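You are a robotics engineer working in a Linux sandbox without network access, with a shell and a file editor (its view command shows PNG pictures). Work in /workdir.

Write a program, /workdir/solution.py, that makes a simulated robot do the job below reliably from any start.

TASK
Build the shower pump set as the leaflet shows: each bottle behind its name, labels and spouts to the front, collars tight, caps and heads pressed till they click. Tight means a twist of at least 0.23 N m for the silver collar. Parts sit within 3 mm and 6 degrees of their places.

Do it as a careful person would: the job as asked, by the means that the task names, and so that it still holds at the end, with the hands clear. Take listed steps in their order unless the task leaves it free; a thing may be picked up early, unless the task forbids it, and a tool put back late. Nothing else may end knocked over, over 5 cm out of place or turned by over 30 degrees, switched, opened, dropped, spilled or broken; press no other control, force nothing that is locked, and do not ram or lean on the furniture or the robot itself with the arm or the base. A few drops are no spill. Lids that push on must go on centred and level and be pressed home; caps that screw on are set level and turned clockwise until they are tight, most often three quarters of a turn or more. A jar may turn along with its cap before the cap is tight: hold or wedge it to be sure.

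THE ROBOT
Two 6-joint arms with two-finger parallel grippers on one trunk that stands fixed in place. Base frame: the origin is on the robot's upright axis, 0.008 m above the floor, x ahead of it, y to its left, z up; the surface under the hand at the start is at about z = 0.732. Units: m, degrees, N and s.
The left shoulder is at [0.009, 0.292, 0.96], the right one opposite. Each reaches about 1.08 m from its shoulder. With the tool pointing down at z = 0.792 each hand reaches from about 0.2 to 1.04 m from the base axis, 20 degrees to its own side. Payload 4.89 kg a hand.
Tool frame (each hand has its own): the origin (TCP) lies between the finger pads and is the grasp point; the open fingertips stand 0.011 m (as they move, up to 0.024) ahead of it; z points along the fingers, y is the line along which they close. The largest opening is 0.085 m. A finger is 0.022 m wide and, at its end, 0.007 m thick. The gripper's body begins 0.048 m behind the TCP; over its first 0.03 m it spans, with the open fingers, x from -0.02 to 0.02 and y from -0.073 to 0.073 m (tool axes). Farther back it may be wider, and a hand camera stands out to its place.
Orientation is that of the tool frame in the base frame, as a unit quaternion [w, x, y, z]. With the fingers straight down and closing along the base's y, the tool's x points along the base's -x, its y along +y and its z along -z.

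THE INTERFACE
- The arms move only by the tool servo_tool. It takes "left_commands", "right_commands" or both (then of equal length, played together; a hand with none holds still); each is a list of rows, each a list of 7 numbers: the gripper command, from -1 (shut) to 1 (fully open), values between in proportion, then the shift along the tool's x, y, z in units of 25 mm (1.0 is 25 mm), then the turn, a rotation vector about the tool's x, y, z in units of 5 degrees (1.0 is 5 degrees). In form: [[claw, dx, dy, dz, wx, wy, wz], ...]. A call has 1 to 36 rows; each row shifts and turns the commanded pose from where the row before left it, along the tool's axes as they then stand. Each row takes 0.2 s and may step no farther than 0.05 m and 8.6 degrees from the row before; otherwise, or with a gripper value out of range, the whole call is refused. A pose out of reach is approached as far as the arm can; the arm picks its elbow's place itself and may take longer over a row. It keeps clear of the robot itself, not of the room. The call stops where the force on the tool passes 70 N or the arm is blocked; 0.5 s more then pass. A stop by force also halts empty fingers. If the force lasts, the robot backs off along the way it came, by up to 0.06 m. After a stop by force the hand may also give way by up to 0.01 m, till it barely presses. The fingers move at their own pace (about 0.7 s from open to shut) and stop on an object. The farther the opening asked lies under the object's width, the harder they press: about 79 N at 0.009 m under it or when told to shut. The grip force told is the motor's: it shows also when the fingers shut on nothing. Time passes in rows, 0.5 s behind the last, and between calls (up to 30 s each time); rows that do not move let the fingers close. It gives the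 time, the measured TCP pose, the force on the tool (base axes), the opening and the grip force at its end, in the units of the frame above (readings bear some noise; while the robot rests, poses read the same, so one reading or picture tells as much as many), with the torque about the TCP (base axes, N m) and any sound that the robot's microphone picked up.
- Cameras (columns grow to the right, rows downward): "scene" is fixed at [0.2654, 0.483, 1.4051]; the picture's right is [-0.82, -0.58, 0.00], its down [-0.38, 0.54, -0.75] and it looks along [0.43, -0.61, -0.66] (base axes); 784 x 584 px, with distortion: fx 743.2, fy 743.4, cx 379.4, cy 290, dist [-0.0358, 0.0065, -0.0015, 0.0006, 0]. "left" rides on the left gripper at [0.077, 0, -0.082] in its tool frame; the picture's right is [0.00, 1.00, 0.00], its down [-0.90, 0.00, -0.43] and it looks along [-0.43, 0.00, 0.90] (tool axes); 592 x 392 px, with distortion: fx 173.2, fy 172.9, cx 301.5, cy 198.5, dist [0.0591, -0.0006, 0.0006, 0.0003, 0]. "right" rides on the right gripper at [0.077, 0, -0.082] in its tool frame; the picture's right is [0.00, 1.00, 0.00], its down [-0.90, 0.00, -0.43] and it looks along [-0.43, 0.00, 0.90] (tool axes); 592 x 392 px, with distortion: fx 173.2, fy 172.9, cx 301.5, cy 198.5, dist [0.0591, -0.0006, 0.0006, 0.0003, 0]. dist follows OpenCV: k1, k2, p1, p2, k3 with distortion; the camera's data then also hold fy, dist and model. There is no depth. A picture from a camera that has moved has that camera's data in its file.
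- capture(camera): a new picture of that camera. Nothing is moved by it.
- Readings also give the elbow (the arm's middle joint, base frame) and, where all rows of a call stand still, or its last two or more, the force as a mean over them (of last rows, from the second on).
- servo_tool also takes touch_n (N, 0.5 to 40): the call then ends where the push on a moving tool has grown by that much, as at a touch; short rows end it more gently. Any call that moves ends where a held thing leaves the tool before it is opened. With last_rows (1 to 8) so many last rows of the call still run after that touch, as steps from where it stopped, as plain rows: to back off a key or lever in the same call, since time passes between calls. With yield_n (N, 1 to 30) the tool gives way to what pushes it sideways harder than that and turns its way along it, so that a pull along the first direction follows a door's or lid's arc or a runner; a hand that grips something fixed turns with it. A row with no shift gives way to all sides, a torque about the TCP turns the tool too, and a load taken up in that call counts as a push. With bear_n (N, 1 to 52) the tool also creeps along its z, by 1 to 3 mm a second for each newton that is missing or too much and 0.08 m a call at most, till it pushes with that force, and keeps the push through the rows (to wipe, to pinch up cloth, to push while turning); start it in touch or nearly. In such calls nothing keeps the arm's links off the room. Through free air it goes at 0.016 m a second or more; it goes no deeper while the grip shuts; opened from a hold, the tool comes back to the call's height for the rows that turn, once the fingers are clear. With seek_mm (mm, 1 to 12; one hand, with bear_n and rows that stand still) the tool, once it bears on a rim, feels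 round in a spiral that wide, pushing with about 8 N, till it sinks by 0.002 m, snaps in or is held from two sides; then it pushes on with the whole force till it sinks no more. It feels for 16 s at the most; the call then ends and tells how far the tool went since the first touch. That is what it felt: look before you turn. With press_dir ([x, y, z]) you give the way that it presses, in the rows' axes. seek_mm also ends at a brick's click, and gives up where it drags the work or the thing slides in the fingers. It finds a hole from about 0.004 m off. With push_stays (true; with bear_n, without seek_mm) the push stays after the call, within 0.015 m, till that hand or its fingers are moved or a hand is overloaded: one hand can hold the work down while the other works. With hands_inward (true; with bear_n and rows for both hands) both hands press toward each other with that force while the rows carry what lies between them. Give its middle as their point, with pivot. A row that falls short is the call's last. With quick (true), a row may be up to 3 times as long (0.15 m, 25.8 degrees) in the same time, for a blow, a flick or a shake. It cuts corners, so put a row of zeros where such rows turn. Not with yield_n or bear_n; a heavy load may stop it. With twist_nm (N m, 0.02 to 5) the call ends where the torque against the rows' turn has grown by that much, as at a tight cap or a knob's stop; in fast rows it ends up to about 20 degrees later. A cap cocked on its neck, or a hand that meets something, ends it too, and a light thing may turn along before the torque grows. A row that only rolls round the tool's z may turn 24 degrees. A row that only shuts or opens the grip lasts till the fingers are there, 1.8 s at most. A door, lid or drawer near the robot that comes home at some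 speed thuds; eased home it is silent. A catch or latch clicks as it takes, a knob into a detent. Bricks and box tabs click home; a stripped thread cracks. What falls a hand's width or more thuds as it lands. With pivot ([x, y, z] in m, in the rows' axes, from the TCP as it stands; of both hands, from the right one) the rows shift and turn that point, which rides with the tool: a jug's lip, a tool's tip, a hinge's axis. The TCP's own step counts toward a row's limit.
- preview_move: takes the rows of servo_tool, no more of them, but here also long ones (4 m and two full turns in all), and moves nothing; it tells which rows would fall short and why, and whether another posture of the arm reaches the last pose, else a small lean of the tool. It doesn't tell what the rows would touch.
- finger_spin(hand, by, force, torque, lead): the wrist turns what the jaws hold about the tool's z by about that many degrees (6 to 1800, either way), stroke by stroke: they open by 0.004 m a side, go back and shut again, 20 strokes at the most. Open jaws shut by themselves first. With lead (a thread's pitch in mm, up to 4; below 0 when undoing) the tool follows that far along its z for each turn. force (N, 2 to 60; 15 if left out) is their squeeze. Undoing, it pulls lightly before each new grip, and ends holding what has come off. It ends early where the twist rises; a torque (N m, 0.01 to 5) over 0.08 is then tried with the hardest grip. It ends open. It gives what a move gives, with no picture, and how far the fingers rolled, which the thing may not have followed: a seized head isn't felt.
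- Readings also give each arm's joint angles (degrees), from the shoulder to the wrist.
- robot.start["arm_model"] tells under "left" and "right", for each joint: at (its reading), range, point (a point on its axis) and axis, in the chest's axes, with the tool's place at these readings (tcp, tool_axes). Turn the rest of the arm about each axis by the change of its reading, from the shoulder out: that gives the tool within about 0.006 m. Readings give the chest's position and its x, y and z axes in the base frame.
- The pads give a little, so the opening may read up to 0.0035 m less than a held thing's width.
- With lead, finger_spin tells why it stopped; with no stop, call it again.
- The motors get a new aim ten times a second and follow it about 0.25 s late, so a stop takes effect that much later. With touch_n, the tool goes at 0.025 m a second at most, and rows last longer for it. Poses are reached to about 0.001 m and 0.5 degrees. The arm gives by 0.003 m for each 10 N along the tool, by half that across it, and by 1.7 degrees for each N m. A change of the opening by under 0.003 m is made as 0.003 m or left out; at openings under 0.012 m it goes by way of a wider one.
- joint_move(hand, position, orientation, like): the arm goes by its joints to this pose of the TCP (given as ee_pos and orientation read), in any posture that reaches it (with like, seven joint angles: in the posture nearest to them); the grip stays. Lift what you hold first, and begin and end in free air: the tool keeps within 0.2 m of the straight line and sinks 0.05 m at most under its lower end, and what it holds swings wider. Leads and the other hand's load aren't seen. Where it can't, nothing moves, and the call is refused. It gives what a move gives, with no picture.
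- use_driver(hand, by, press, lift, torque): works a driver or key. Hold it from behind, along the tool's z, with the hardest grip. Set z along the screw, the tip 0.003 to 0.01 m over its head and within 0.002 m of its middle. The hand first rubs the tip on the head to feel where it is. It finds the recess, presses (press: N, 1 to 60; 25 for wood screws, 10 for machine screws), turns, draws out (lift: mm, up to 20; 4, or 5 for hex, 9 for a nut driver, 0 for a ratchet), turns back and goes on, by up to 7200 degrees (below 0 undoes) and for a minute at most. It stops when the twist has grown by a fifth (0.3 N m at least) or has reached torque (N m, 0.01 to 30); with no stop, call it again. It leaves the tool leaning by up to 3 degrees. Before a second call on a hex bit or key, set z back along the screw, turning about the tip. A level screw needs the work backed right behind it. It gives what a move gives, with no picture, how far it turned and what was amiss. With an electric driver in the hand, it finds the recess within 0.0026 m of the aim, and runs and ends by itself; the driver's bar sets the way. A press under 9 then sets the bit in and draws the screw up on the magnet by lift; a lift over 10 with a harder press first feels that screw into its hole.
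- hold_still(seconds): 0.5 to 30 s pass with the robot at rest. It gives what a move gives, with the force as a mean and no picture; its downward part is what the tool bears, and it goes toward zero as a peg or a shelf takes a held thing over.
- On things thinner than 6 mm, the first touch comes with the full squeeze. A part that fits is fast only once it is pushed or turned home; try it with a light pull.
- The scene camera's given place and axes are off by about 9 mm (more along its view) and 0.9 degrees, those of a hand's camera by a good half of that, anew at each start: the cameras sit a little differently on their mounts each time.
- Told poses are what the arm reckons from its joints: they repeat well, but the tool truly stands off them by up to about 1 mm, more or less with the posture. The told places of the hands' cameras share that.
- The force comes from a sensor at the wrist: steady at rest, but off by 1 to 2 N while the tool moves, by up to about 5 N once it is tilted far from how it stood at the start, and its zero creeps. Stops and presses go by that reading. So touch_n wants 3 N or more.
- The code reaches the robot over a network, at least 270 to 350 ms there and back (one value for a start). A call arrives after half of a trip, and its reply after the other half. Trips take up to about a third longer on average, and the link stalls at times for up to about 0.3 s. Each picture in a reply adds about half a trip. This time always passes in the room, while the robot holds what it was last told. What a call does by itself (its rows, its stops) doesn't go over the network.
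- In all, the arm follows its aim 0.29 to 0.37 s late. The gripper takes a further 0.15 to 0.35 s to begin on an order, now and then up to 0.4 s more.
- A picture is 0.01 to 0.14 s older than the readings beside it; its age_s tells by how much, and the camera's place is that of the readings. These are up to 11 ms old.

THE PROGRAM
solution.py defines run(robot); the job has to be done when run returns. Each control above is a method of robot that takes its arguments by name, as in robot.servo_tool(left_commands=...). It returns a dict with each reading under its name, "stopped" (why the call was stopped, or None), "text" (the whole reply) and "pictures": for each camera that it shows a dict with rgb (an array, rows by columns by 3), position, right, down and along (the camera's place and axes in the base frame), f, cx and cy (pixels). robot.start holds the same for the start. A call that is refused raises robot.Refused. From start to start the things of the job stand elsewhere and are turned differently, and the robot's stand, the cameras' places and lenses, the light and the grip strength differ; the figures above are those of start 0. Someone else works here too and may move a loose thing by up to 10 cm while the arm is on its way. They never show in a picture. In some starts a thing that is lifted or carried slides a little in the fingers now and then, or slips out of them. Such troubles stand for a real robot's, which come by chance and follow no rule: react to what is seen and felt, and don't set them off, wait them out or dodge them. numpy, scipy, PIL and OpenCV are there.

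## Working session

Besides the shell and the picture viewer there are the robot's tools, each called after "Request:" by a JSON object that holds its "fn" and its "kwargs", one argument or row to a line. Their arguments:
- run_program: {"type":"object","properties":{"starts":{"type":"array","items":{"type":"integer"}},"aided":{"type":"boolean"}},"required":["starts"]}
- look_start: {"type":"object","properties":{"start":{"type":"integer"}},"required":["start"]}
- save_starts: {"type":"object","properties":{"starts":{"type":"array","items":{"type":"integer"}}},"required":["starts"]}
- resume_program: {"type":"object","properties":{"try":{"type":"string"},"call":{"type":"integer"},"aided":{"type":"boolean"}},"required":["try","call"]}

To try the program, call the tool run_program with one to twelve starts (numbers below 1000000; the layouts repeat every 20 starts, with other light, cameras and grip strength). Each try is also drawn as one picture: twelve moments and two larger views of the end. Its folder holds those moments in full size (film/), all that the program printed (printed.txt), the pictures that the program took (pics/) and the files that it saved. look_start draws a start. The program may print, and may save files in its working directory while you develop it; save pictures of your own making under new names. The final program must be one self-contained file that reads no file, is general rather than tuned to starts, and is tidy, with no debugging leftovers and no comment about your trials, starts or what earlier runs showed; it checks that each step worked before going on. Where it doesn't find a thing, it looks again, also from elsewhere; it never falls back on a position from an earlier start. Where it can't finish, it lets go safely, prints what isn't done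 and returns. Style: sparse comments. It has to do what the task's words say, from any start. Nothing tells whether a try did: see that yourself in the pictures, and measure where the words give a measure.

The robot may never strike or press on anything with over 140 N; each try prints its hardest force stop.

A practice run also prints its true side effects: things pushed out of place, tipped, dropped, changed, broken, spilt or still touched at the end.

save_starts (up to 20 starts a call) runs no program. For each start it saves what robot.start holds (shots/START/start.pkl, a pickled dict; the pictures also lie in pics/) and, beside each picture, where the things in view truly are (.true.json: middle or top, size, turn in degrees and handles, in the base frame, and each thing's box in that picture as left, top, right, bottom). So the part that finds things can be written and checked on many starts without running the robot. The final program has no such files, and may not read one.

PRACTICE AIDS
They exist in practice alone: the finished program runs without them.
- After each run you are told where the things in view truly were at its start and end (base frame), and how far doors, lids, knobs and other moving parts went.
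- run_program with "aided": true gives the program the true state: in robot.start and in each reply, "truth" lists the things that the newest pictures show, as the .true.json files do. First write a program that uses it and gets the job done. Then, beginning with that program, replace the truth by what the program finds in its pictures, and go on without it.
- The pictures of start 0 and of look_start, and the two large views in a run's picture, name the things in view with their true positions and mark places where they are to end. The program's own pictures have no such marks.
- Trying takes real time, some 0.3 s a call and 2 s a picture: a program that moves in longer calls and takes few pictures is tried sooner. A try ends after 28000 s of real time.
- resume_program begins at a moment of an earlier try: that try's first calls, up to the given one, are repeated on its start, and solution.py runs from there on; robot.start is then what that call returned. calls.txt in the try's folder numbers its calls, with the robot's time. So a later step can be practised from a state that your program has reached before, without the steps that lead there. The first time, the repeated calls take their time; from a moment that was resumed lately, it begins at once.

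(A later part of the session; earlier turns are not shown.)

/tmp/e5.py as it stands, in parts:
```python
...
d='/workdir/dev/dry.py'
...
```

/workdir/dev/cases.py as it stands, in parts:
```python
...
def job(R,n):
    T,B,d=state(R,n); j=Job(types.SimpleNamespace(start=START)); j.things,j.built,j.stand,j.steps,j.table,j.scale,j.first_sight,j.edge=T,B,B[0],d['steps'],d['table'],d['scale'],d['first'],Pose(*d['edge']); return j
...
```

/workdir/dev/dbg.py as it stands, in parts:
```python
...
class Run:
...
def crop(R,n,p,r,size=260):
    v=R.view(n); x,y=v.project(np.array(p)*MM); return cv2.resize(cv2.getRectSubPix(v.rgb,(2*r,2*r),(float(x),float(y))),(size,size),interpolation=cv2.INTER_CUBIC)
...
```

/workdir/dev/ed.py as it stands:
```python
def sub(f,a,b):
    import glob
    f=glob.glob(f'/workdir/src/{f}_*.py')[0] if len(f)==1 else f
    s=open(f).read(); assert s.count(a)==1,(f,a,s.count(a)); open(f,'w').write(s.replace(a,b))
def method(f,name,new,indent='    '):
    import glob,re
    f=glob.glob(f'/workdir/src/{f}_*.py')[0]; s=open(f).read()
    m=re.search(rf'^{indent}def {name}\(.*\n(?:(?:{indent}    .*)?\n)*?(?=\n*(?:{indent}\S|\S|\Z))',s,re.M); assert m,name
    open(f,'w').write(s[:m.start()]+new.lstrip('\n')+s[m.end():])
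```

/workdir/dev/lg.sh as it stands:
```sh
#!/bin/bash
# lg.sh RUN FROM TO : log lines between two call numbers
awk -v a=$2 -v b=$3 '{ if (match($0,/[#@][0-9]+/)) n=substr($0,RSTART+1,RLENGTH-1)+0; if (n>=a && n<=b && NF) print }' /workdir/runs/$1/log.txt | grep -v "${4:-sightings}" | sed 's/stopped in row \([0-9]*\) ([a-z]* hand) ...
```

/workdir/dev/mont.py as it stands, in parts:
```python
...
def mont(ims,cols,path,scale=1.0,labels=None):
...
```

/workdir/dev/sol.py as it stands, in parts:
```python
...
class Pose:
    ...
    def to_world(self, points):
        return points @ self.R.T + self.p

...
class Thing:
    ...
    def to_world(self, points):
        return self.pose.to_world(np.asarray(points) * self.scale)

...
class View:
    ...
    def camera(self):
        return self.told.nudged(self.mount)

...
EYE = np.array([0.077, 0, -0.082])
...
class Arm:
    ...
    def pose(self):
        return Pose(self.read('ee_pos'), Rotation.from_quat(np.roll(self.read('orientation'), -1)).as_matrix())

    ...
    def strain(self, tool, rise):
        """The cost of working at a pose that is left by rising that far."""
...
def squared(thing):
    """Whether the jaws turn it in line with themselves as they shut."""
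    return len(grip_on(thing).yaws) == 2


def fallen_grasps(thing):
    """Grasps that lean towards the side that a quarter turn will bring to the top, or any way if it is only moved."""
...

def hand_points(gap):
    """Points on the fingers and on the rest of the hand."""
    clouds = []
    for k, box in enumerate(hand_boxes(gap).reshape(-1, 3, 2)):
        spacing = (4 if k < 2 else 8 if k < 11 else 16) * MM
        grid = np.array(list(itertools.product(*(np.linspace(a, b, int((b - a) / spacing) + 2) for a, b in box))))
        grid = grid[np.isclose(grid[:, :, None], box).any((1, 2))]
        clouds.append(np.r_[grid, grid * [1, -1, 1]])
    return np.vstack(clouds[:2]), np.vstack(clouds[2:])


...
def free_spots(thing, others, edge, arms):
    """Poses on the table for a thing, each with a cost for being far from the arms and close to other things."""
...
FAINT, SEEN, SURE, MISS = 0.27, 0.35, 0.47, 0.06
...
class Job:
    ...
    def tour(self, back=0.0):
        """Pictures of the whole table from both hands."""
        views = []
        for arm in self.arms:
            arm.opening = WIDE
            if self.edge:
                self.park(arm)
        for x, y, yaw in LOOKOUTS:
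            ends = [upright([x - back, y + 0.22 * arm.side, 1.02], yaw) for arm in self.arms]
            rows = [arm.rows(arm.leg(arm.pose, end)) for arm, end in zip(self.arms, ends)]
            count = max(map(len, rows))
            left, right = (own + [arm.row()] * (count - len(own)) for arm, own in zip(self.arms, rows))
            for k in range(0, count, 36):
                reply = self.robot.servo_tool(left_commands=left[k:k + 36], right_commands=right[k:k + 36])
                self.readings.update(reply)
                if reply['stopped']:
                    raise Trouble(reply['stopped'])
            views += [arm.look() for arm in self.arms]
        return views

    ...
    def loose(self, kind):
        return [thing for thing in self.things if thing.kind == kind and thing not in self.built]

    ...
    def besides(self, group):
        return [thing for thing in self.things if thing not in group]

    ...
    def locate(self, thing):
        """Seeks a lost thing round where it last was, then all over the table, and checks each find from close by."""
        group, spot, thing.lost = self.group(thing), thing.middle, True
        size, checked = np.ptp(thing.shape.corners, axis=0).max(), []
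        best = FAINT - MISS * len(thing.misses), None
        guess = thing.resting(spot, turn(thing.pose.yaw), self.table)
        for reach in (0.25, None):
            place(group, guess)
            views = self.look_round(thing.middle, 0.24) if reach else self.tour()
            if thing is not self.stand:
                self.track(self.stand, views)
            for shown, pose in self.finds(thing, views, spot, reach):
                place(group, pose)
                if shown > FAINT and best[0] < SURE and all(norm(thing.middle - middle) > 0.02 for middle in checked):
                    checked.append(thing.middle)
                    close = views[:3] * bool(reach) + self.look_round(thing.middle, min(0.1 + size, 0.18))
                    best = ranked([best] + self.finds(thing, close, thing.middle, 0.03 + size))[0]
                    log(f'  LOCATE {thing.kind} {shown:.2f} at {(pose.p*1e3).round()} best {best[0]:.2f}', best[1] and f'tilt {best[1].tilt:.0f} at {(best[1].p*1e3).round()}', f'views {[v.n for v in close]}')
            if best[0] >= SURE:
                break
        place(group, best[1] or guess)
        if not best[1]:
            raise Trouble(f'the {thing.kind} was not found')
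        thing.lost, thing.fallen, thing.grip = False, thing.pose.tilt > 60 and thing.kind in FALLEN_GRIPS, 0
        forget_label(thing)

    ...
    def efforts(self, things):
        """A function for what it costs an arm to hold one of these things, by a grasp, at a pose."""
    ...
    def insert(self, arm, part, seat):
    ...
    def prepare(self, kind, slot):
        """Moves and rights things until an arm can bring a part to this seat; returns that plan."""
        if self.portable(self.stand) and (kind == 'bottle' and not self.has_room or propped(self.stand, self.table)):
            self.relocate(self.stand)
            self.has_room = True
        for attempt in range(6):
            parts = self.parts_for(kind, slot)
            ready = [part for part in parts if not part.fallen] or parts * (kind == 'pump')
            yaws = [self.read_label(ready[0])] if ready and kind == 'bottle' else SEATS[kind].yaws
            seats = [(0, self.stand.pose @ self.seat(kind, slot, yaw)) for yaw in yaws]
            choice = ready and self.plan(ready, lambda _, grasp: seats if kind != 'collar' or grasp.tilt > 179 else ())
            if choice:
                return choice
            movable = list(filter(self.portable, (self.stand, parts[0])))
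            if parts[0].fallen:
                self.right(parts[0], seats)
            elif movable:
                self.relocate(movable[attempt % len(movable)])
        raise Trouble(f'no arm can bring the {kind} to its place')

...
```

```bash
cd /workdir && python - <<'E'
import sys
sys.path.insert(0,'dev')
from ed import *
sub('e',"""            if best[0] >= SURE:
                break
""","""            if best[0] >= SURE or any(arm.load for arm in self.arms):
                break
""")
sub('e','"""Pictures of the whole table from both hands."""','"""Pictures of the whole table from both hands, which have to be empty."""')
sub('e',"lambda _, grasp: seats if kind != 'collar' or grasp.tilt > 179 else ())","lambda part, grasp: seats if suits_fitting(part, grasp) else ())")
sub('d',"def hand_points(gap):",'''def suits_fitting(part, grasp):
    """A collar has to be held along its axis, and a long part mustn't hide the stand from the camera."""
    if part.kind == 'collar':
        return grasp.tilt > 179
    return not squared(part) or grasp.to_world(EYE)[2] > 0.07


def hand_points(gap):''')
E
OMP_NUM_THREADS=1 python - <<'E'
import sys; sys.path.insert(0,'dev')
from dbg import *
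A=Run('042_start164'); B=Run('042_start161')
na=[v['n'] for v in A.d['views'] if v['n']>124][:3]; nb=[v['n'] for v in B.d['views']][-3:]
print(na,nb)
for R,ns,k in ((A,na,'plate'),(B,nb,'head')):
    print([{a:np.round(b,3).tolist() for a,b in t.items() if a in('centre','yaw','tilt','foot_top_z')} for t in R.d['truth'][ns[-1]] if k in t['name']])
f=lambda r:cv2.resize(cv2.imread(sorted(glob.glob(f'runs/{r}/film/*'))[-1])[...,::-1],(420,320))
mont([crop(A,n,(512,-26,835),160,320) for n in na[:2]]+[f('042_start164')[:,50:370]]+[crop(B,n,(894,-136,753),110,320) for n in nb[:2]]+[f('042_start161')[:,50:370]],3,'pics/m.png')
E
```

```text
[127, 129, 131] [515, 519, 522]
[{'centre': [0.512, -0.026, 0.835], 'yaw': -81.0, 'tilt': 45, 'foot_top_z': [0.735, 0.934]}]
[{'centre': [0.894, -0.136, 0.753], 'yaw': -170.0, 'tilt': 90, 'foot_top_z': [0.738, 0.768]}, {'centre': [0.637, 0.009, 0.919], 'yaw': -76.0, 'tilt': 0, 'foot_top_z': [0.909, 0.929]}, {'centre': [0.65, -0.051, 0.919], 'yaw': -76.0, 'tilt': 0, 'foot_top_z': [0.909, 0.928]}]
```

View /workdir/pics/m.png

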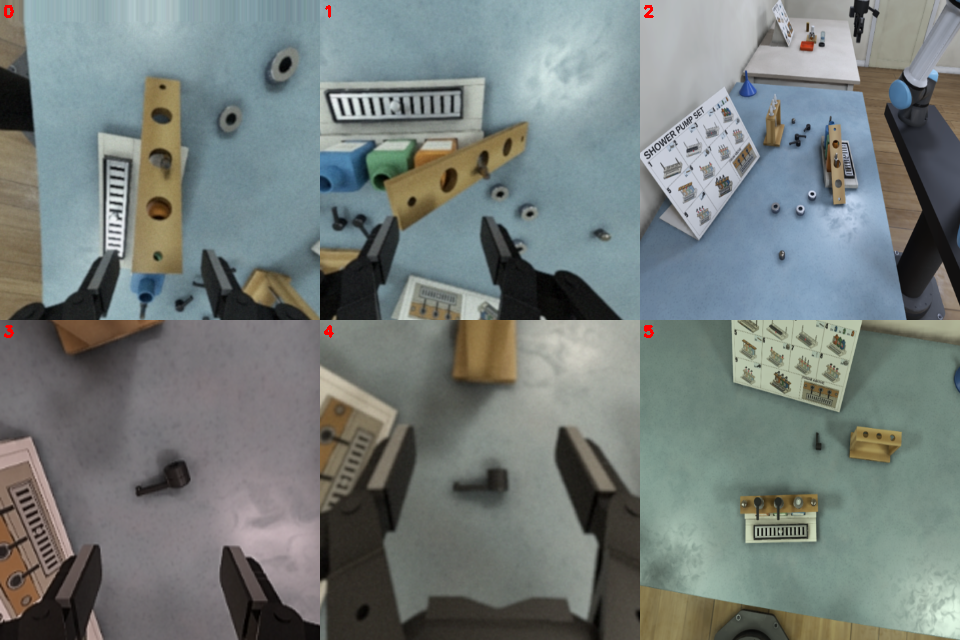

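```bash
cd /workdir && dev/lg.sh 042_start161 510 524 'sightings\|held_at\|align' | cut -c1-135 | head -12; OMP_NUM_THREADS=1 python - <<'E'
import sys; sys.path.insert(0,'dev')
from cases import *
B=Run('042_start161'); j=job(B,522); t=j.loose('head')[0]; print(t.pose.p,t.pose.tilt,t.fallen, j.things[0].pose.p, j.things[0].pose.yaw)
for g in range(5):
    t.grip=g; e=j.efforts([t]); G=fallen_grasps(t)
    print(g,len(G),[(a.name,sum(a.strain(t.pose@q,0)<np.inf for _,q in G),sum(e(a,t,q,t.pose)<np.inf for _,q in G)) for a in j.arms])
t.grip=0; S=free_spots(t,j.besides([t]),j.edge,j.arms); print(len(S),[(round(c,1),p.p[:2].round(2).tolist()) for c,p in S[:20]])
E
```

```text
#510 t1335 r travel n1 g60 -> 893.2 -137.5 902.0 y-79.8 F -0.3 0.8 1.7 T 0.02 gap 60.0/0  
#512 t1340 r travel n17 g60 -> 893.1 -137.3 900.9 y-0.2 F 0.1 0.4 1.6 T 0.0 gap 60.0/0  
#514 t1345 r travel n17 g60 -> 893.1 -137.1 901.1 y79.9 F 0.4 0.5 1.5 T 0.02 gap 60.0/0  
LOCATE head 0.68 at [ 878. -150.  755.] best 0.71 tilt 90 at [ 879. -149.  755.] views [504, 506, 508, 511, 513, 515]
== install @515 head 2
right @515 head 878.5 -149.3 755.5 y-170 t90
pick @515 left head 878.5 -149.3 755.5 y-170 t90 [-14.0 -15.0 25.7 y171 t145]
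#516 t1357 r park n27 g60 -> 380.4 -620.6 1081.4 y0.1 F 0.6 0.9 1.0 T 0.02 gap 60.0/0  
#517 t1366 l travel n36 g68 -> 686.1 179.1 913.5 y64.6 F 1.3 0.5 -0.3 T -0.12 gap 67.5/0  
#518 t1370 l travel n12 g68 -> 891.6 -120.3 913.2 y100.2 F 2.1 -0.1 -0.6 T -0.29 gap 67.5/0  
fit372 @519 track head 0.67 d 1.3 -0.3 -0.0 r 0.0 0.0 0.3
#520 t1375 l go n14 g68 -> 891.9 -120.1 805.8 y100.2 F 1.9 -0.2 -0.3 T -0.24 gap 67.5/0  
[ 1.05702048 -0.19675128  0.75545597] 90.0000000000001 True [1.01  0.014 0.743] -90.91575091575093
0 12 [('left', 0, 0), ('right', 2, np.int64(0))]
1 62 [('left', 0, 0), ('right', np.int64(1), np.int64(0))]
2 62 [('left', 0, 0), ('right', 7, np.int64(0))]
3 62 [('left', 0, 0), ('right', 10, np.int64(0))]
4 62 [('left', 0, 0), ('right', 7, np.int64(0))]
40 [(np.float64(8.4), [0.56, 0.21]), (np.float64(9.9), [0.5, -0.27]), (np.float64(10.0), [0.5, 0.21]), (np.float64(10.3), [0.5, 0.27]), (np.float64(10.9), [0.5, 0.15]), (np.float64(11.9), [0.44, -0.09]), (np.float64(12.0), [0.44, -0.15]), (np.float64(12.1), [0.5, -0.21]), (np.float64(12.1), [0.44, 0.15]), (np.float64(12.2), [0.44, -0.03]), (np.float64(12.2), [0.44, 0.09]), (np.float64(12.3), [0.44, 0.21]), (np.float64(12.5), [0.44, 0.27]), (np.float64(13.4), [0.44, 0.03]), (np.float64(14.6), [0.56, 0.15]), (np.float64(18.0), [0.5, -0.15]), (np.float64(18.3), [0.62, 0.21]), (np.float64(22.1), [0.44, 0.33]), (np.float64(23.3), [0.56, 0.27]), (np.float64(23.8), [0.56, -0.27])]
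```

```bash
cd /workdir && grep "@522" runs/042_start161/log.txt | grep fit | cut -c1-100; echo; dev/lg.sh 042_start160 184 216 'held_at\|align\|travel\| go \|sightings\|install' | cut -c1-110 | head -42; echo; dev/lg.sh 042_start171 208 216 'held_at\|align\|travel\| go \|install' | cut -c1-110 | head -14
```

```text
  fit373 @522 track head 0.55 d 0.2 -0.5 -0.0 r 0.0 -0.0 0.1
  fit374 @522 track head 0.55 d 0.2 -0.5 -0.0 r 0.0 -0.0 0.1
  fit376 @522 sightings head 0.70 d -0.9 -0.0 -0.0 r -0.0 -0.0 -1.9

LOCATE cap 0.73 at [487. -68. 861.] best 0.64 tilt 1 at [487. -68. 860.] views [175, 177, 179, 181, 183, 185]
pick @185 left cap 487.2 -68.1 859.5 y-96 t1 [0.0 0.0 28.4 y-90 t180]
#186 t505 r park n25 g60 -> 380.2 -621.2 1077.8 y0.2 F 0.2 0.3 -0.4 T 0.01 gap 60.4/0  
fit117 @189 track cap 0.37 d -0.7 0.4 -0.0 r 0.0 -0.0 -0.0
fit118 @189 track cap 0.35 d -3.9 4.1 -0.0 r 0.0 -0.0 -0.0
TROUBLE ('cap', 0) the cap has moved
pick @189 left cap 406.0 -127.5 859.5 y-16 t1 [0.0 0.0 28.4 y180 t180]
fit123 @191 track cap 0.19 d -1.3 1.4 0.0 r -0.0 0.0 -0.0
fit124 @191 track cap 0.27 d 4.2 1.5 0.0 r -0.0 0.0 -0.0
TROUBLE ('cap', 0) the cap has moved
pick @191 left cap 369.2 -141.7 859.5 y104 t1 [0.0 0.0 28.4 y180 t180]
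fit129 @193 track cap 0.14 d -0.7 -0.9 0.0 r 0.0 0.0 -0.0
fit130 @193 track cap 0.14 d -0.9 -1.1 0.0 r 0.0 0.0 -0.0
TROUBLE ('cap', 0) the cap has moved
pick @193 left cap 402.2 -151.5 859.5 y113 t1 [0.0 0.0 28.4 y60 t180]
fit135 @195 track cap 0.10 d -0.8 0.6 0.0 r -0.0 -0.0 0.0
fit136 @195 track cap 0.43 d 9.0 -5.7 0.0 r -0.0 -0.0 0.0
TROUBLE ('cap', 0) the cap has moved
pick @195 left cap 367.6 -153.5 859.5 y89 t1 [0.0 0.0 28.4 y180 t180]
fit141 @197 track cap 0.22 d -0.9 -2.1 0.0 r 0.0 -0.0 0.0
fit142 @197 track cap 0.17 d -4.0 -5.0 -0.0 r 0.0 -0.0 0.0
TROUBLE ('cap', 0) the cap has moved
pick @197 left cap 391.8 -157.8 859.5 y89 t1 [0.0 0.0 28.4 y90 t180]
fit147 @199 track cap 0.16 d -1.7 -1.3 0.0 r -0.0 0.0 0.0
fit148 @199 track cap 0.11 d -2.7 -4.8 0.0 r -0.0 0.0 0.0
locate @199 cap 391.8 -157.8 859.5 y89 t1
#200 t554 l park n28 g25 -> 381.4 620.1 1079.1 y-0.2 F 0.1 0.1 -0.1 T 0.01 gap 24.7/0  
LOCATE cap 0.70 at [487. -69. 858.] best 0.64 tilt 0 at [487. -69. 858.] views [202, 204, 206, 208, 210, 212]
TROUBLE ('cap', 0) the cap has moved
pick @213 left cap 487.3 -68.5 857.9 y-97 t0 [0.0 0.0 28.4 y-90 t180]
#214 t611 r park n26 g60 -> 378.7 -620.4 1080.0 y-0.0 F 0.3 -0.2 -0.5 T 0.02 gap 60.4/0  

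#208 t561 r park n27 g54 -> 376.0 -617.9 1080.2 y-0.3 F 0.1 -0.3 0.4 T -0.03 gap 54.1/0  
fit115 @210 track cap 0.76 d 0.3 -0.7 0.0 r 0.0 0.0 0.0
#212 t577 l feel n8 g29 -> 576.6 411.4 773.4 y61.0 F -0.7 0.1 0.3 T 0.01 gap 28.7/0  
fit116 @213 track cap 0.07 d 0.1 -1.3 0.0 r 0.0 0.0 0.0
fit117 @213 track cap 0.04 d -4.7 7.2 0.0 r 0.0 0.0 0.0
fit119 @213 sightings cap 0.83 d -0.8 -1.2 0.0 r 0.0 0.0 0.3
TROUBLE ('cap', 0) the cap has moved
pick @213 left cap 517.7 443.2 745.5 y1 t0 [0.0 0.0 28.4 y-120 t180]
fit122 @215 track cap 0.75 d -0.0 0.1 0.0 r 0.0 0.0 0.0
```

```bash
cd /workdir && wc -l src/*.py && grep -n "^    def \|^def \|^class " src/e_job.py
```

```text
  251 src/a_shapes.py
  419 src/b_vision.py
  152 src/c_arm.py
  241 src/d_plan.py
  772 src/e_job.py
 1835 total
30:def level(pose, z):
34:class Job:
35:    def __init__(self, robot):
45:    def tour(self, back=0.0):
65:    def survey(self, back):
96:    def discover(self, kind, count, overhead):
106:    def rack_holes(self):
109:    def loose(self, kind):
112:    def group(self, thing):
120:    def besides(self, group):
123:    def track(self, thing, views):
139:    def look(self, arm):
152:    def look_round(self, spot, height):
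181:    def scenery(self, thing, pose):
187:    def perches(self, thing):
198:    def finds(self, thing, views, centre=None, reach=None):
211:    def locate(self, thing):
237:    def find(self, arm, thing):
247:    def park(self, arm):
252:    def travel(self, arm, end):
264:    def efforts(self, things):
290:    def plan(self, things, goals, grip=0):
308:    def plan_fetch(self, thing, goals):
313:    def on_stand(self, thing, pose):
316:    def hover(self, arm, thing, pose, grasp):
323:    def pick(self, arm, thing, grasp):
361:    def unhook(self, arm, pump):
368:    def release(self, arm):
374:    def withdraw(self, arm):
378:    def held_at(self, arm, view):
390:    def set_down(self, arm, goal):
403:    def portable(self, thing):
408:    def relocate(self, thing):
426:    def right(self, thing, seats):
456:    def make_room(self, thing):
467:    def seat(self, kind, slot, yaw=0):
471:    def sight(self, view, kind, seat):
486:    def insert(self, arm, part, seat):
520:    def tighten(self, arm, collar):
561:    def clicked(self):
564:    def push(self, arm, part):
579:    def press(self, arm, part):
594:    def inspect(self, arm, part, seat):
610:    def straighten(self, head):
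626:    def read_label(self, bottle):
633:    def parts_for(self, kind, slot):
642:    def prepare(self, kind, slot):
662:    def fasten(self, arm, part, seat, home):
677:    def install(self, kind, slot):
697:    def put_back(self, arm):
711:    def let_go(self, arm):
716:    def take_stock(self):
726:    def recover(self):
736:    def persist(self, action):
752:    def work(self):
762:def run(robot):
```

```bash
cd /workdir && cat build.py && cat dev/h_one.py && cat dev/ed.py
```

```text
# python build.py [final | RUN_DIR CALL] [hook.py]
import glob,sys,pickle,base64
s=''.join(open(f).read() for f in sorted(glob.glob('/workdir/src/[a-z]_*.py'))); a=sys.argv[1:]
if a[:1]!=['final']:
    s+=open('/workdir/dev/debug.py').read()
    if a and a[-1].endswith('.py'): s+=open(a.pop()).read()
    if a: s+=f"STATE = {base64.b64encode(pickle.load(open(f'/workdir/runs/{a[0]}/dbg.pkl','rb'))['states'][int(a[1])])!r}\n"
else: s=''.join(l for l in s.splitlines(True) if not l.lstrip().startswith('log('))
compile(s,'solution.py','exec'); open('/workdir/solution.py','w').write(s)
def HOOK(job):
    job.steps[1:] = []; job.straighten = lambda *_: None
def sub(f,a,b):
    import glob
    f=glob.glob(f'/workdir/src/{f}_*.py')[0] if len(f)==1 else f
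    s=open(f).read(); assert s.count(a)==1,(f,a,s.count(a)); open(f,'w').write(s.replace(a,b))
def method(f,name,new,indent='    '):
    import glob,re
    f=glob.glob(f'/workdir/src/{f}_*.py')[0]; s=open(f).read()
    m=re.search(rf'^{indent}def {name}\(.*\n(?:(?:{indent}    .*)?\n)*?(?=\n*(?:{indent}\S|\S|\Z))',s,re.M); assert m,name
    open(f,'w').write(s[:m.start()]+new.lstrip('\n')+s[m.end():])
```

```bash
cd /workdir && sed -n 1,465p src/e_job.py
```

```text
# The job

# Where parts go, in the leaflet's order and in mm from the stand: their heights when set on and when home,
# how far above the first they meet their seat, and the turns that they may have.
Seat = collections.namedtuple('Seat', 'xs y rest home entry yaws', defaults=(range(0, 360, 30),))
SEATS = {
    'tray': Seat((0,), RECESS_Y, 14, 14, 4, (0, 180)),
    'grate': Seat((0,), RECESS_Y, 18, 18, 12.5, (0, 180)),
    'bottle': Seat(SLOT_X, ROW_Y, 14, 14, 22),
    'plate': Seat((0,), ROW_Y, 114, 114, 24, (0, 180)),
    'cap': Seat(POST_X, ROW_Y, 125.5, 124, 9),
    'pump': Seat(SLOT_X, ROW_Y, 137.5, 137.5, 28),
    'collar': Seat(SLOT_X, ROW_Y, 137, 127.8, 29),
    'head': Seat(SLOT_X, ROW_Y, 173, 166.5, 3, (0,)),
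}
LARGE_THINGS = dict(stand=1, plate=1, grate=1, tray=1)
OTHER_THINGS = dict(rack=1, bottle=3, head=3, collar=3, cap=2)
LOOKOUTS = ((0.52, -0.03, 0), (0.52, 0.14, 80), (0.76, 0.14, 80),
            (0.78, -0.02, 0), (0.76, -0.2, -80), (0.52, -0.2, -80))
TABLE_AREA, NEAR_AREA, FAR_AREA = (0.25, 1.1, -0.7, 0.55), (0.2, 0.55, -0.55, 0.55), (0.78, 1.12, -0.65, 0.55)
NUDGES = (0, 1, 1, 1, 0, 1.7, 1.7, 1.7, 0, 2.4, 2.4, 2.4)
FAINT, SEEN, SURE, MISS = 0.27, 0.35, 0.47, 0.06
ASKEW = 3.5
TIGHT_NM = 0.36
SNAPS = ('cap', 'head')


def level(pose, z):
    return Pose([*pose.p[:2], z], turn(pose.yaw))


class Job:
    def __init__(self, robot):
        self.robot, self.readings = robot, dict(robot.start, sounds=[])
        self.arms = [Arm(robot, name, self.readings) for name in SIDES]
        self.steps = [(kind, slot) for kind, seat in SEATS.items() for slot in range(len(seat.xs))]
        self.things, self.built, self.homes, self.failed = [], [], {}, []
        self.table = self.scale = self.edge = self.stand = self.first_sight = self.chosen = None
        self.thread, self.has_room = 1000, False

    # Finding things

    def tour(self, back=0.0):
        """Pictures of the whole table from both hands, which have to be empty."""
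        views = []
        for arm in self.arms:
            arm.opening = WIDE
            if self.edge:
                self.park(arm)
        for x, y, yaw in LOOKOUTS:
            ends = [upright([x - back, y + 0.22 * arm.side, 1.02], yaw) for arm in self.arms]
            rows = [arm.rows(arm.leg(arm.pose, end)) for arm, end in zip(self.arms, ends)]
            count = max(map(len, rows))
            left, right = (own + [arm.row()] * (count - len(own)) for arm, own in zip(self.arms, rows))
            for k in range(0, count, 36):
                reply = self.robot.servo_tool(left_commands=left[k:k + 36], right_commands=right[k:k + 36])
                self.readings.update(reply)
                if reply['stopped']:
                    raise Trouble(reply['stopped'])
            views += [arm.look() for arm in self.arms]
        return views

    def survey(self, back):
        views = self.tour(back)
        by_hand = [[view for view in views if view.mount is arm.mount] for arm in self.arms]
        for own in by_hand:
            own[0].mount[:] = 0
            fit_mount(own, spread(3, 3, 3, 0.4, 0.4, 0.4))
        overhead = Overhead(views, TABLE_AREA)
        self.table = max(np.arange(0.72, 0.78, 0.004), key=lambda z: (abs(overhead.edges(z)) ** 4).sum()) - 0.009
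        self.scale = max(np.arange(0.88, 1.13, 0.02), key=lambda scale: sum(
            overhead.search(Thing(kind, Pose(self.table * UP), scale), 1)[0][0] for kind in ('plate', 'tray')))
        leaflet = Thing('leaflet', *straight_edge(views, FAR_AREA, self.table, np.arange(1, 1.21, 0.05)))
        for wanted in (LARGE_THINGS, LARGE_THINGS | OTHER_THINGS):
            self.things = [leaflet]
            for kind, count in wanted.items():
                self.discover(kind, count, overhead)
            self.table, self.stand = calibrate(self.things[1:], views, self.table), self.things[1]
            self.scale, self.built = self.stand.scale, [self.stand]
            overhead.levels.clear()
        for own in by_hand:
            fit_mount(own, spread(1, 1, 1))
        for hole in self.rack_holes():
            pump = Thing('pump', hole, self.scale)
            pump.pose = fit([pump], views, self.things, spread(2, 2))[1]
            self.things.append(pump)
        self.edge = straight_edge(views, NEAR_AREA, self.table, [1.6])[0]
        for thing in self.things:
            thing.colour = colour_of(thing, views, self.things)
        for view in views:
            note_patches(self.things, view)
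        self.first_sight = views, [copy.copy(thing) for thing in self.things]

    def discover(self, kind, count, overhead):
        sought = Thing(kind, Pose(self.table * UP), self.scale)
        for shown, pose in sightings([sought], overhead, self.things, 2 * count + 4):
            thing = Thing(kind, pose, self.scale)
            if shown > SEEN and not any(map(thing.overlaps, self.things)):
                self.things.append(thing)
                if len(self.loose(kind)) == count:
                    return
        raise Trouble(f'a {kind} was not found')

    def rack_holes(self):
        return [self.loose('rack')[0].pose @ Pose(np.array([x, 0, RACK_TOP]) * MM * self.scale) for x in RACK_X]

    def loose(self, kind):
        return [thing for thing in self.things if thing.kind == kind and thing not in self.built]

    def group(self, thing):
        """A thing and what rides on it."""
        if thing is not self.stand:
            return [thing]
        loose = self.besides(self.built + [held for arm in self.arms for held in arm.load[:1]])
        return self.built + [part for part in loose
                             if self.on_stand(part, part.pose) and propped(part, self.table) and not part.lost]

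    def besides(self, group):
        return [thing for thing in self.things if thing not in group]

    def track(self, thing, views):
        """Brings a thing's pose up to date, searching round it if need be; returns whether it was seen."""
        group = self.group(thing)
        shown, pose = fit(group, views, self.things, spread(2, 2, yaw=2 * thing.shows_turn), Pose(thing.pose.p))
        if shown < 0.6:
            low, high = thing.corners.min(0) - 0.16, thing.corners.max(0) + 0.16
            overhead = Overhead(views, (low[0], high[0], low[1], high[1]))
            nearby = fit(group, views, self.things, spread(8, 8, yaw=5 * thing.shows_turn), Pose(thing.pose.p))
            elsewhere, new = ranked([nearby] + sightings(group, overhead, self.besides(group), 4)[:1])[0]
            if elsewhere > max(shown + (0.07 if thing is self.stand else 0.15), SEEN + 0.07):
                shown, pose = elsewhere, new
                forget_label(thing)
        if shown > FAINT:
            place(group, pose)
        return shown > FAINT

    def look(self, arm):
        """A picture from the hand; things that are plainly no longer in their places are sought in it."""
        view = arm.look()
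        for thing in self.besides(self.built + arm.load):
            near = norm(thing.pose.p - view.camera.p) < 0.38
            if near and thing.kind != 'leaflet' and not thing.lost and not propped(thing, self.table):
                found = match(thing, view, self.things)
                in_sight = len(found.points) > 0.7 * len(thing.edges(view.camera.p)[0])
                if in_sight and found.hits.sum() < 0.12 * found.weight.sum():
                    self.track(thing, [view])
        note_patches(self.things, view)
        return view

    def look_round(self, spot, height):
        """Three pictures of a spot from different sides, chosen so that little of its surroundings is hidden."""
        arm = min(self.arms, key=lambda arm: norm(arm.base - spot) - len(arm.load))
        if not arm.load:
            arm.opening = 0.06
        others = [thing for thing in self.besides(arm.load) if not thing.lost]
        clutter = Clutter(self.besides(arm.load), self.table)
        ring = circle(height / 4, max(spot[2], self.table + 0.045), *spot[:2])
        points, lookouts = np.vstack([*hand_points(arm.opening), arm.pose.to_local(cloud(arm.load))]), []
        for yaw in range(-160, 161, 40):
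            for back in np.arange(0, 0.4, 0.03):
                tool = upright([*(spot + back * unit(arm.base - spot))[:2], self.table + height], yaw)
                tool = tool.raised(clutter.rise(tool.to_world(points)))
                if arm.strain(tool, 0.02) < np.inf:
                    hidden = np.any([thing.hides(ring, tool.to_world(EYE), 0) for thing in others], axis=0)
                    lookouts.append((yaw, ~hidden, tool))
                    break

        def merit(three):
            yaws, shown, _ = zip(*three)
            variety = np.minimum(np.diff(yaws), 80).sum() - np.abs(yaws).mean()
            return np.sqrt(np.sum(shown, axis=0)).mean() + variety / 500

        views = []
        for *_, tool in max(itertools.combinations(lookouts, 3), key=merit, default=lookouts):
            self.travel(arm, tool)
            views.append(self.look(arm))
        return views

    def scenery(self, thing, pose):
        """How much of a find beside the stand the first pictures showed already, where nothing stood then."""
        if self.on_stand(thing, pose):
            return 0
        return max(fit([Thing(thing.kind, pose, self.scale)], *self.first_sight, spread(1, 1, 1))[0] - 0.15, 0)

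    def perches(self, thing):
        """The holes and the seat that a part may have dropped into, straight or askew."""
        taken = [other.pose.p for other in self.besides([thing]) if other.kind == thing.kind]
        seats = [self.stand.pose @ self.seat(kind, slot) for kind, slot in self.steps[:1] if kind == thing.kind]
        turns = [Pose(R=turn(yaw)) for yaw in range(0, 360, 12)]
        ways = turns + [spin @ HUNG_ON_STEM for spin in turns] if thing.kind == 'head' else [Pose()]
        pairs = list(itertools.product(seats, ways))
        if thing.kind == 'pump':
            pairs += itertools.product(self.rack_holes(), ways + [spin @ HUNG_IN_RACK for spin in turns])
        return [seat @ way for seat, way in pairs if all(norm(seat.p - p) > 0.01 for p in taken)]

    def finds(self, thing, views, centre=None, reach=None):
        """Likely poses of a lost thing round a spot, or else all over the table, best first."""
        group, area, perches, ledges = self.group(thing), TABLE_AREA, self.perches(thing), [0]
        if reach:
            area = (centre[0] - reach, centre[0] + reach, centre[1] - reach, centre[1] + reach)
            perches = [pose for pose in perches if apart(pose.p, centre) < reach]
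            ledges = [0] if thing is self.stand else LEDGES
        levels, found = self.table + np.multiply(ledges, MM * self.scale), []
        for shown, pose in views and landings(group, views, self.besides(group), levels, area, perches):
            misses = sum(norm(pose.p - p) < 0.015 for p in thing.misses)
            found.append((shown - self.scenery(thing, pose) - MISS * misses, pose))
        return ranked(found)

    def locate(self, thing):
        """Seeks a lost thing round where it last was, then all over the table, and checks each find from close by."""
        group, spot, thing.lost = self.group(thing), thing.middle, True
        size, checked = np.ptp(thing.shape.corners, axis=0).max(), []
        best = FAINT - MISS * len(thing.misses), None
        guess = thing.resting(spot, turn(thing.pose.yaw), self.table)
        for reach in (0.25, None):
            place(group, guess)
            views = self.look_round(thing.middle, 0.24) if reach else self.tour()
            if thing is not self.stand:
                self.track(self.stand, views)
            for shown, pose in self.finds(thing, views, spot, reach):
                place(group, pose)
                if shown > FAINT and best[0] < SURE and all(norm(thing.middle - middle) > 0.02 for middle in checked):
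                    checked.append(thing.middle)
                    close = views[:3] * bool(reach) + self.look_round(thing.middle, min(0.1 + size, 0.18))
                    best = ranked([best] + self.finds(thing, close, thing.middle, 0.03 + size))[0]
                    log(f'  LOCATE {thing.kind} {shown:.2f} at {(pose.p*1e3).round()} best {best[0]:.2f}', best[1] and f'tilt {best[1].tilt:.0f} at {(best[1].p*1e3).round()}', f'views {[v.n for v in close]}')
            if best[0] >= SURE or any(arm.load for arm in self.arms):
                break
        place(group, best[1] or guess)
        if not best[1]:
            raise Trouble(f'the {thing.kind} was not found')
        thing.lost, thing.fallen, thing.grip = False, thing.pose.tilt > 60 and thing.kind in FALLEN_GRIPS, 0
        forget_label(thing)

    def find(self, arm, thing):
        """Brings a thing's pose up to date; returns the hand's last picture."""
        view = self.look(arm)
        if self.track(thing, [view]):
            return view
        self.locate(thing)
        return self.look(arm)

    # Handling things

    def park(self, arm):
        rest = upright(REST * (1, arm.side, 1), 0)
        if norm(arm.pose.p - rest.p) > 0.05:
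            arm.servo(arm.rows(route(arm, rest, Clutter(self.besides(arm.load), self.table), rest.p[2], 1)))

    def travel(self, arm, end):
        for other in self.arms:
            if other is not arm:
                self.park(other)
        cruise, pace = self.table + 0.17, 1
        if arm.load:
            cruise = min(arm.pose.p[2] - arm.load[0].corners[:, 2].min() + self.table + 0.035, end.p[2] + 0.015)
            pace = 0.5 if self.stand in arm.load else 0.7
        if apart(end.p, arm.pose.p) < 0.02:
            cruise = end.p[2]
        arm.servo(arm.rows(route(arm, end, Clutter(self.besides(arm.load), self.table), cruise, pace)))

    def efforts(self, things):
        """A function for what it costs an arm to hold one of these things, by a grasp, at a pose."""
        everything = Clutter(self.things, self.table)
        around = {thing: Clutter(self.besides(self.group(thing)), self.table) for thing in things}
        fingers, body = hand_points(gape(things[0]))
        outline = things[0].pose.to_local(cloud(self.group(things[0])))

        @functools.cache
        def access(thing, pose, grasp):
            tool = pose @ grasp
            cost = (everything if pose is thing.pose else around[thing]).crowding(tool.to_world(body) - 2 * MM * UP)
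            if self.on_stand(thing, pose) and pose.tilt < 30:
                facing = tool.R[:, 1] @ self.stand.pose.R[:, 0]
                cost += 2 * (1 - abs(facing)) + 0.5 * (1 + facing)
            else:
                cost += around[thing].crowding(tool.to_world(fingers))
            return cost, tool, around[thing].rise(np.r_[tool.to_world(np.r_[fingers, body]), pose.to_world(outline)])

        def effort(arm, thing, grasp, pose):
            if arm.strain(pose @ grasp, 0) == np.inf:
                return np.inf
            cost, tool, rise = access(thing, pose, grasp)
            return cost + arm.strain(tool, rise) + around[thing].crowding(arm.bulk(tool) - 10 * MM * UP)

        return effort

    def plan(self, things, goals, grip=0):
        """The best arm, thing, grasp and goal, given the (cost, pose) goals for each thing and grasp."""
        for thing in things:
            thing.grip = grip
        effort, options = self.efforts(things), []
        for thing, arm in itertools.product(things, self.arms):
            for lean, grasp in fallen_grasps(thing) if thing.fallen else grasps(thing):
                first = lean + effort(arm, thing, grasp, thing.pose)
                for cost, goal in goals(thing, grasp) if first < np.inf else ():
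                    options.append((first + cost + norm(goal.p - thing.pose.p), (arm, thing, grasp, goal)))

        def doubt(arm, _, grasp, goal):
            return 3 * sum(arm is other and norm((goal @ grasp).R - (end @ hold).R) < 0.8
                           for other, _, hold, end in self.failed)

        self.chosen = cheapest(options, lambda option: effort(*option) + doubt(*option))
        return self.chosen

    def plan_fetch(self, thing, goals):
        """A plan that moves a thing by the first of its grips that has room."""
        plans = (self.plan([thing], lambda *_: goals, grip) for grip in range(len(grips(thing))))
        return next(filter(None, plans), None)

    def on_stand(self, thing, pose):
        return thing is not self.stand and (abs(self.stand.to_local(pose.p)[:2]) < (0.125, 0.066)).all()

    def hover(self, arm, thing, pose, grasp):
        """The tool's pose where it and the thing are just clear above a place."""
        group, tool = self.group(thing), pose @ grasp
        points = np.r_[tool.to_world(np.vstack(hand_points(gape(thing)))),
                       pose.to_world(thing.pose.to_local(cloud(group)))]
        return tool.raised(min(Clutter(self.besides(group), self.table).rise(points), arm.posture(tool)[0]))

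    def pick(self, arm, thing, grasp):
        """Grips a thing; returns False if it is no longer where the grasp was planned."""
        tool = thing.pose @ grasp
        arm.opening = gape(thing) - 4 * MM * self.on_stand(thing, thing.pose)
        clear = Clutter(self.things, self.table).rise(tool.to_world(np.vstack(hand_points(arm.opening))))
        self.travel(arm, tool.raised(min(max(clear, self.table + 0.17 - tool.p[2]), arm.posture(tool)[0])))
        self.find(arm, thing)
        tool = thing.pose @ grasp
        if apart(tool.p, arm.pose.p) > 0.01 or norm(tool.R - arm.pose.R) > 0.16:
            return False
        arm.go(tool.raised(min(clear, arm.pose.p[2] - tool.p[2])))
        if arm.feel(tool, 5 * MM) and arm.pose.p[2] > tool.p[2] + 4 * MM:
            arm.go(tool.raised(min(clear, arm.posture(tool)[0])))
            thing.lost = True
            thing.misses.append(thing.pose.p)
            raise Trouble(f'the hand met something on its way to the {thing.kind}')
        self.track(thing, [arm.look()])
        if norm((thing.pose @ grasp).p - tool.p) > 0.004:
            return False
        arm.grip(width(thing) - grip_on(thing).squeeze * MM)
        if arm.read('finger_force') < 4:
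            arm.grip(arm.opening - 3 * MM)
        widest = width(thing) * (1.08 if thing.fallen or thing.grip else 1) + 2 * MM
        if arm.read('finger_force') < 4 or not width(thing) - 5 * MM < arm.read('finger_gap') < widest:
            arm.grip(gape(thing))
            thing.lost = True
            thing.misses.append(thing.pose.p)
            raise Trouble(f'the {thing.kind} was not gripped')
        arm.load = self.group(thing)
        if not self.on_stand(thing, thing.pose):
            self.homes[thing] = thing.pose
        twist = wrap(tool_yaw(arm.pose) - tool_yaw(thing.pose @ grasp)) * squared(thing)
        centring = -arm.pose.to_local((thing.pose @ grasp).p)[1] * arm.pose.R[:, 1]
        place(arm.load, Pose(thing.pose.p + centring, turn(twist) @ thing.pose.R))
        if thing.kind == 'pump' and 15 < thing.pose.tilt < 60:
            self.unhook(arm, thing)
        return True

    def unhook(self, arm, pump):
        """Swings a pump that hangs askew in a hole upright, so that it can be drawn out."""
        pivot, axis, tilt = pump.middle, unit(np.cross(pump.pose.R[:, 2], UP)), pump.pose.tilt
        lift = (15 * UP + 7 * np.cross(axis, UP)) * MM
        swings = [Pose(pivot + k * lift, turn(k * tilt, axis)) for k in np.linspace(0, 1, 16)]
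        arm.servo(arm.rows([swing @ arm.pose.shifted(-pivot) for swing in swings]))

    def release(self, arm):
        thing = arm.load[0]
        arm.load = []
        arm.grip(gape(thing) - (4 if thing.kind == 'tray' else 2) * MM)
        self.withdraw(arm)

    def withdraw(self, arm):
        clear = Clutter(self.things, self.table).rise(arm.pose.to_world(np.vstack(hand_points(arm.opening))))
        arm.go(arm.pose.raised(max(min(clear, arm.posture(arm.pose)[0]), 0)), 0.5)

    def held_at(self, arm, view):
        """The tool's pose in the frame of what it holds, as the picture shows it."""
        pads = Pose(arm.pose.to_world((fingertip(arm.read('finger_gap')) - 8 * MM) * UP), turn(tool_yaw(arm.pose)))
        thing = arm.load[0]
        spin, tip = thing.shows_turn and not squared(thing), thing.fallen or np.ptp(thing.shape.corners[:, 0]) < 0.1
        firm = fit(arm.load, [view], self.things, spread(0.7, 0.3, 0.3, 0.3 * tip, 0.7 * tip, spin), pads)
        sunk = fit(arm.load, [view], self.things, spread(0.5, 0.3, 3, 0.3 * tip, 0.6 * tip, spin), pads)
        swung = fit(arm.load, [view], self.things, spread(4, 0.3, 4, 0.3, 6, 4 * spin), pads)
        best = sunk if sunk[1].p[2] < thing.pose.p[2] - 1.7 * MM and sunk[0] > firm[0] else firm
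        place(arm.load, swung[1] if swung[0] > max(best[0] + 0.15, 0.45) else best[1])
        return thing.pose.inverse() @ arm.pose

    def set_down(self, arm, goal):
        thing = arm.load[0]
        self.travel(arm, self.hover(arm, thing, goal, thing.pose.inverse() @ arm.pose))
        tool = goal @ self.held_at(arm, self.look(arm))
        if thing.kind != 'pump' and any(map(Thing(thing.kind, goal, self.scale).overlaps, self.besides(arm.load))):
            raise Trouble(f'the place for the {thing.kind} is taken')
        arm.go(tool.raised(arm.pose.p[2] - tool.p[2] - 5 * MM))
        if arm.feel(tool.raised(8 * MM), 5 * MM):
            raise Trouble(f'the {thing.kind} met something on its way down')
        arm.feel(tool.raised(-4 * MM), 2 * MM)
        place(arm.load, goal)
        self.release(arm)

    def portable(self, thing):
        if thing is self.stand:
            return len(self.loose('bottle')) == 3
        return thing.kind in GRIPS and thing.kind != 'pump' and thing not in self.built and not thing.fallen

    def relocate(self, thing):
        """Brings a thing to a roomy spot that both arms reach."""
        for _ in range(4):
            spots = free_spots(thing, self.besides(self.group(thing)), self.edge, self.arms)
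            if not spots or spots[0][1] is thing.pose:
                return
            choice = self.plan_fetch(thing, [spot for spot in spots if spot[1] is not thing.pose])
            if not choice and thing.kind in ('cap', 'collar', 'head'):
                thing.fallen = True
                return
            if not choice:
                raise Trouble(f'the {thing.kind} cannot be reached')
            arm, _, grasp, goal = choice
            if self.pick(arm, thing, grasp):
                self.set_down(arm, goal)
                self.find(arm, thing)
                return

    def right(self, thing, seats):
        """Gives a fallen part a quarter turn towards standing, or else lays it where the hand has room for that."""
        thing.grip = 0
        spots = free_spots(thing, self.besides([thing]), self.edge, self.arms)[:20]
        effort, fingers = self.efforts([thing]), hand_points(width(thing))[0]

        def places(R):
            for (cost, spot), yaw in itertools.product(spots, range(0, 360, 45)):
                yield cost, thing.resting(spot.p, turn(yaw) @ R, self.table)

        def turned(_, grasp):
            R = rolled(thing, grasp)
            if R is None or thing.kind == 'pump':
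                return seats * (thing.kind == 'pump')
            dip = max(2 * MM - (thing.resting(UP, R, 0) @ grasp).to_world(fingers)[:, 2].min(), 0)
            return [(cost, pose.raised(dip)) for cost, pose in places(R)]

        choice = self.plan([thing], turned)
        if not choice:
            holds = [(arm, grasp) for arm in self.arms for _, grasp in fallen_grasps(thing)
                     if any(effort(arm, thing, grasp, pose) < np.inf for _, pose in turned(thing, grasp))]
            handy = [(cost + min([effort(arm, thing, grasp, pose) for arm, grasp in holds], default=np.inf), pose)
                     for cost, pose in places(thing.pose.R)]
            choice = self.plan_fetch(thing, handy)
        if not choice:
            self.make_room(thing)
        elif self.pick(*choice[:3]):
            self.set_down(choice[0], choice[3])
            self.locate(thing)

    def make_room(self, thing):
        def distance(other):
            return norm((cloud([other]) - thing.middle)[:, :2], axis=1).min()

        nearest = min(filter(self.portable, self.besides([thing])), key=distance, default=None)
        if not nearest or distance(nearest) > 0.12:
            raise Trouble(f'the {thing.kind} cannot be reached')
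        self.relocate(nearest)

    # Fitting parts
```

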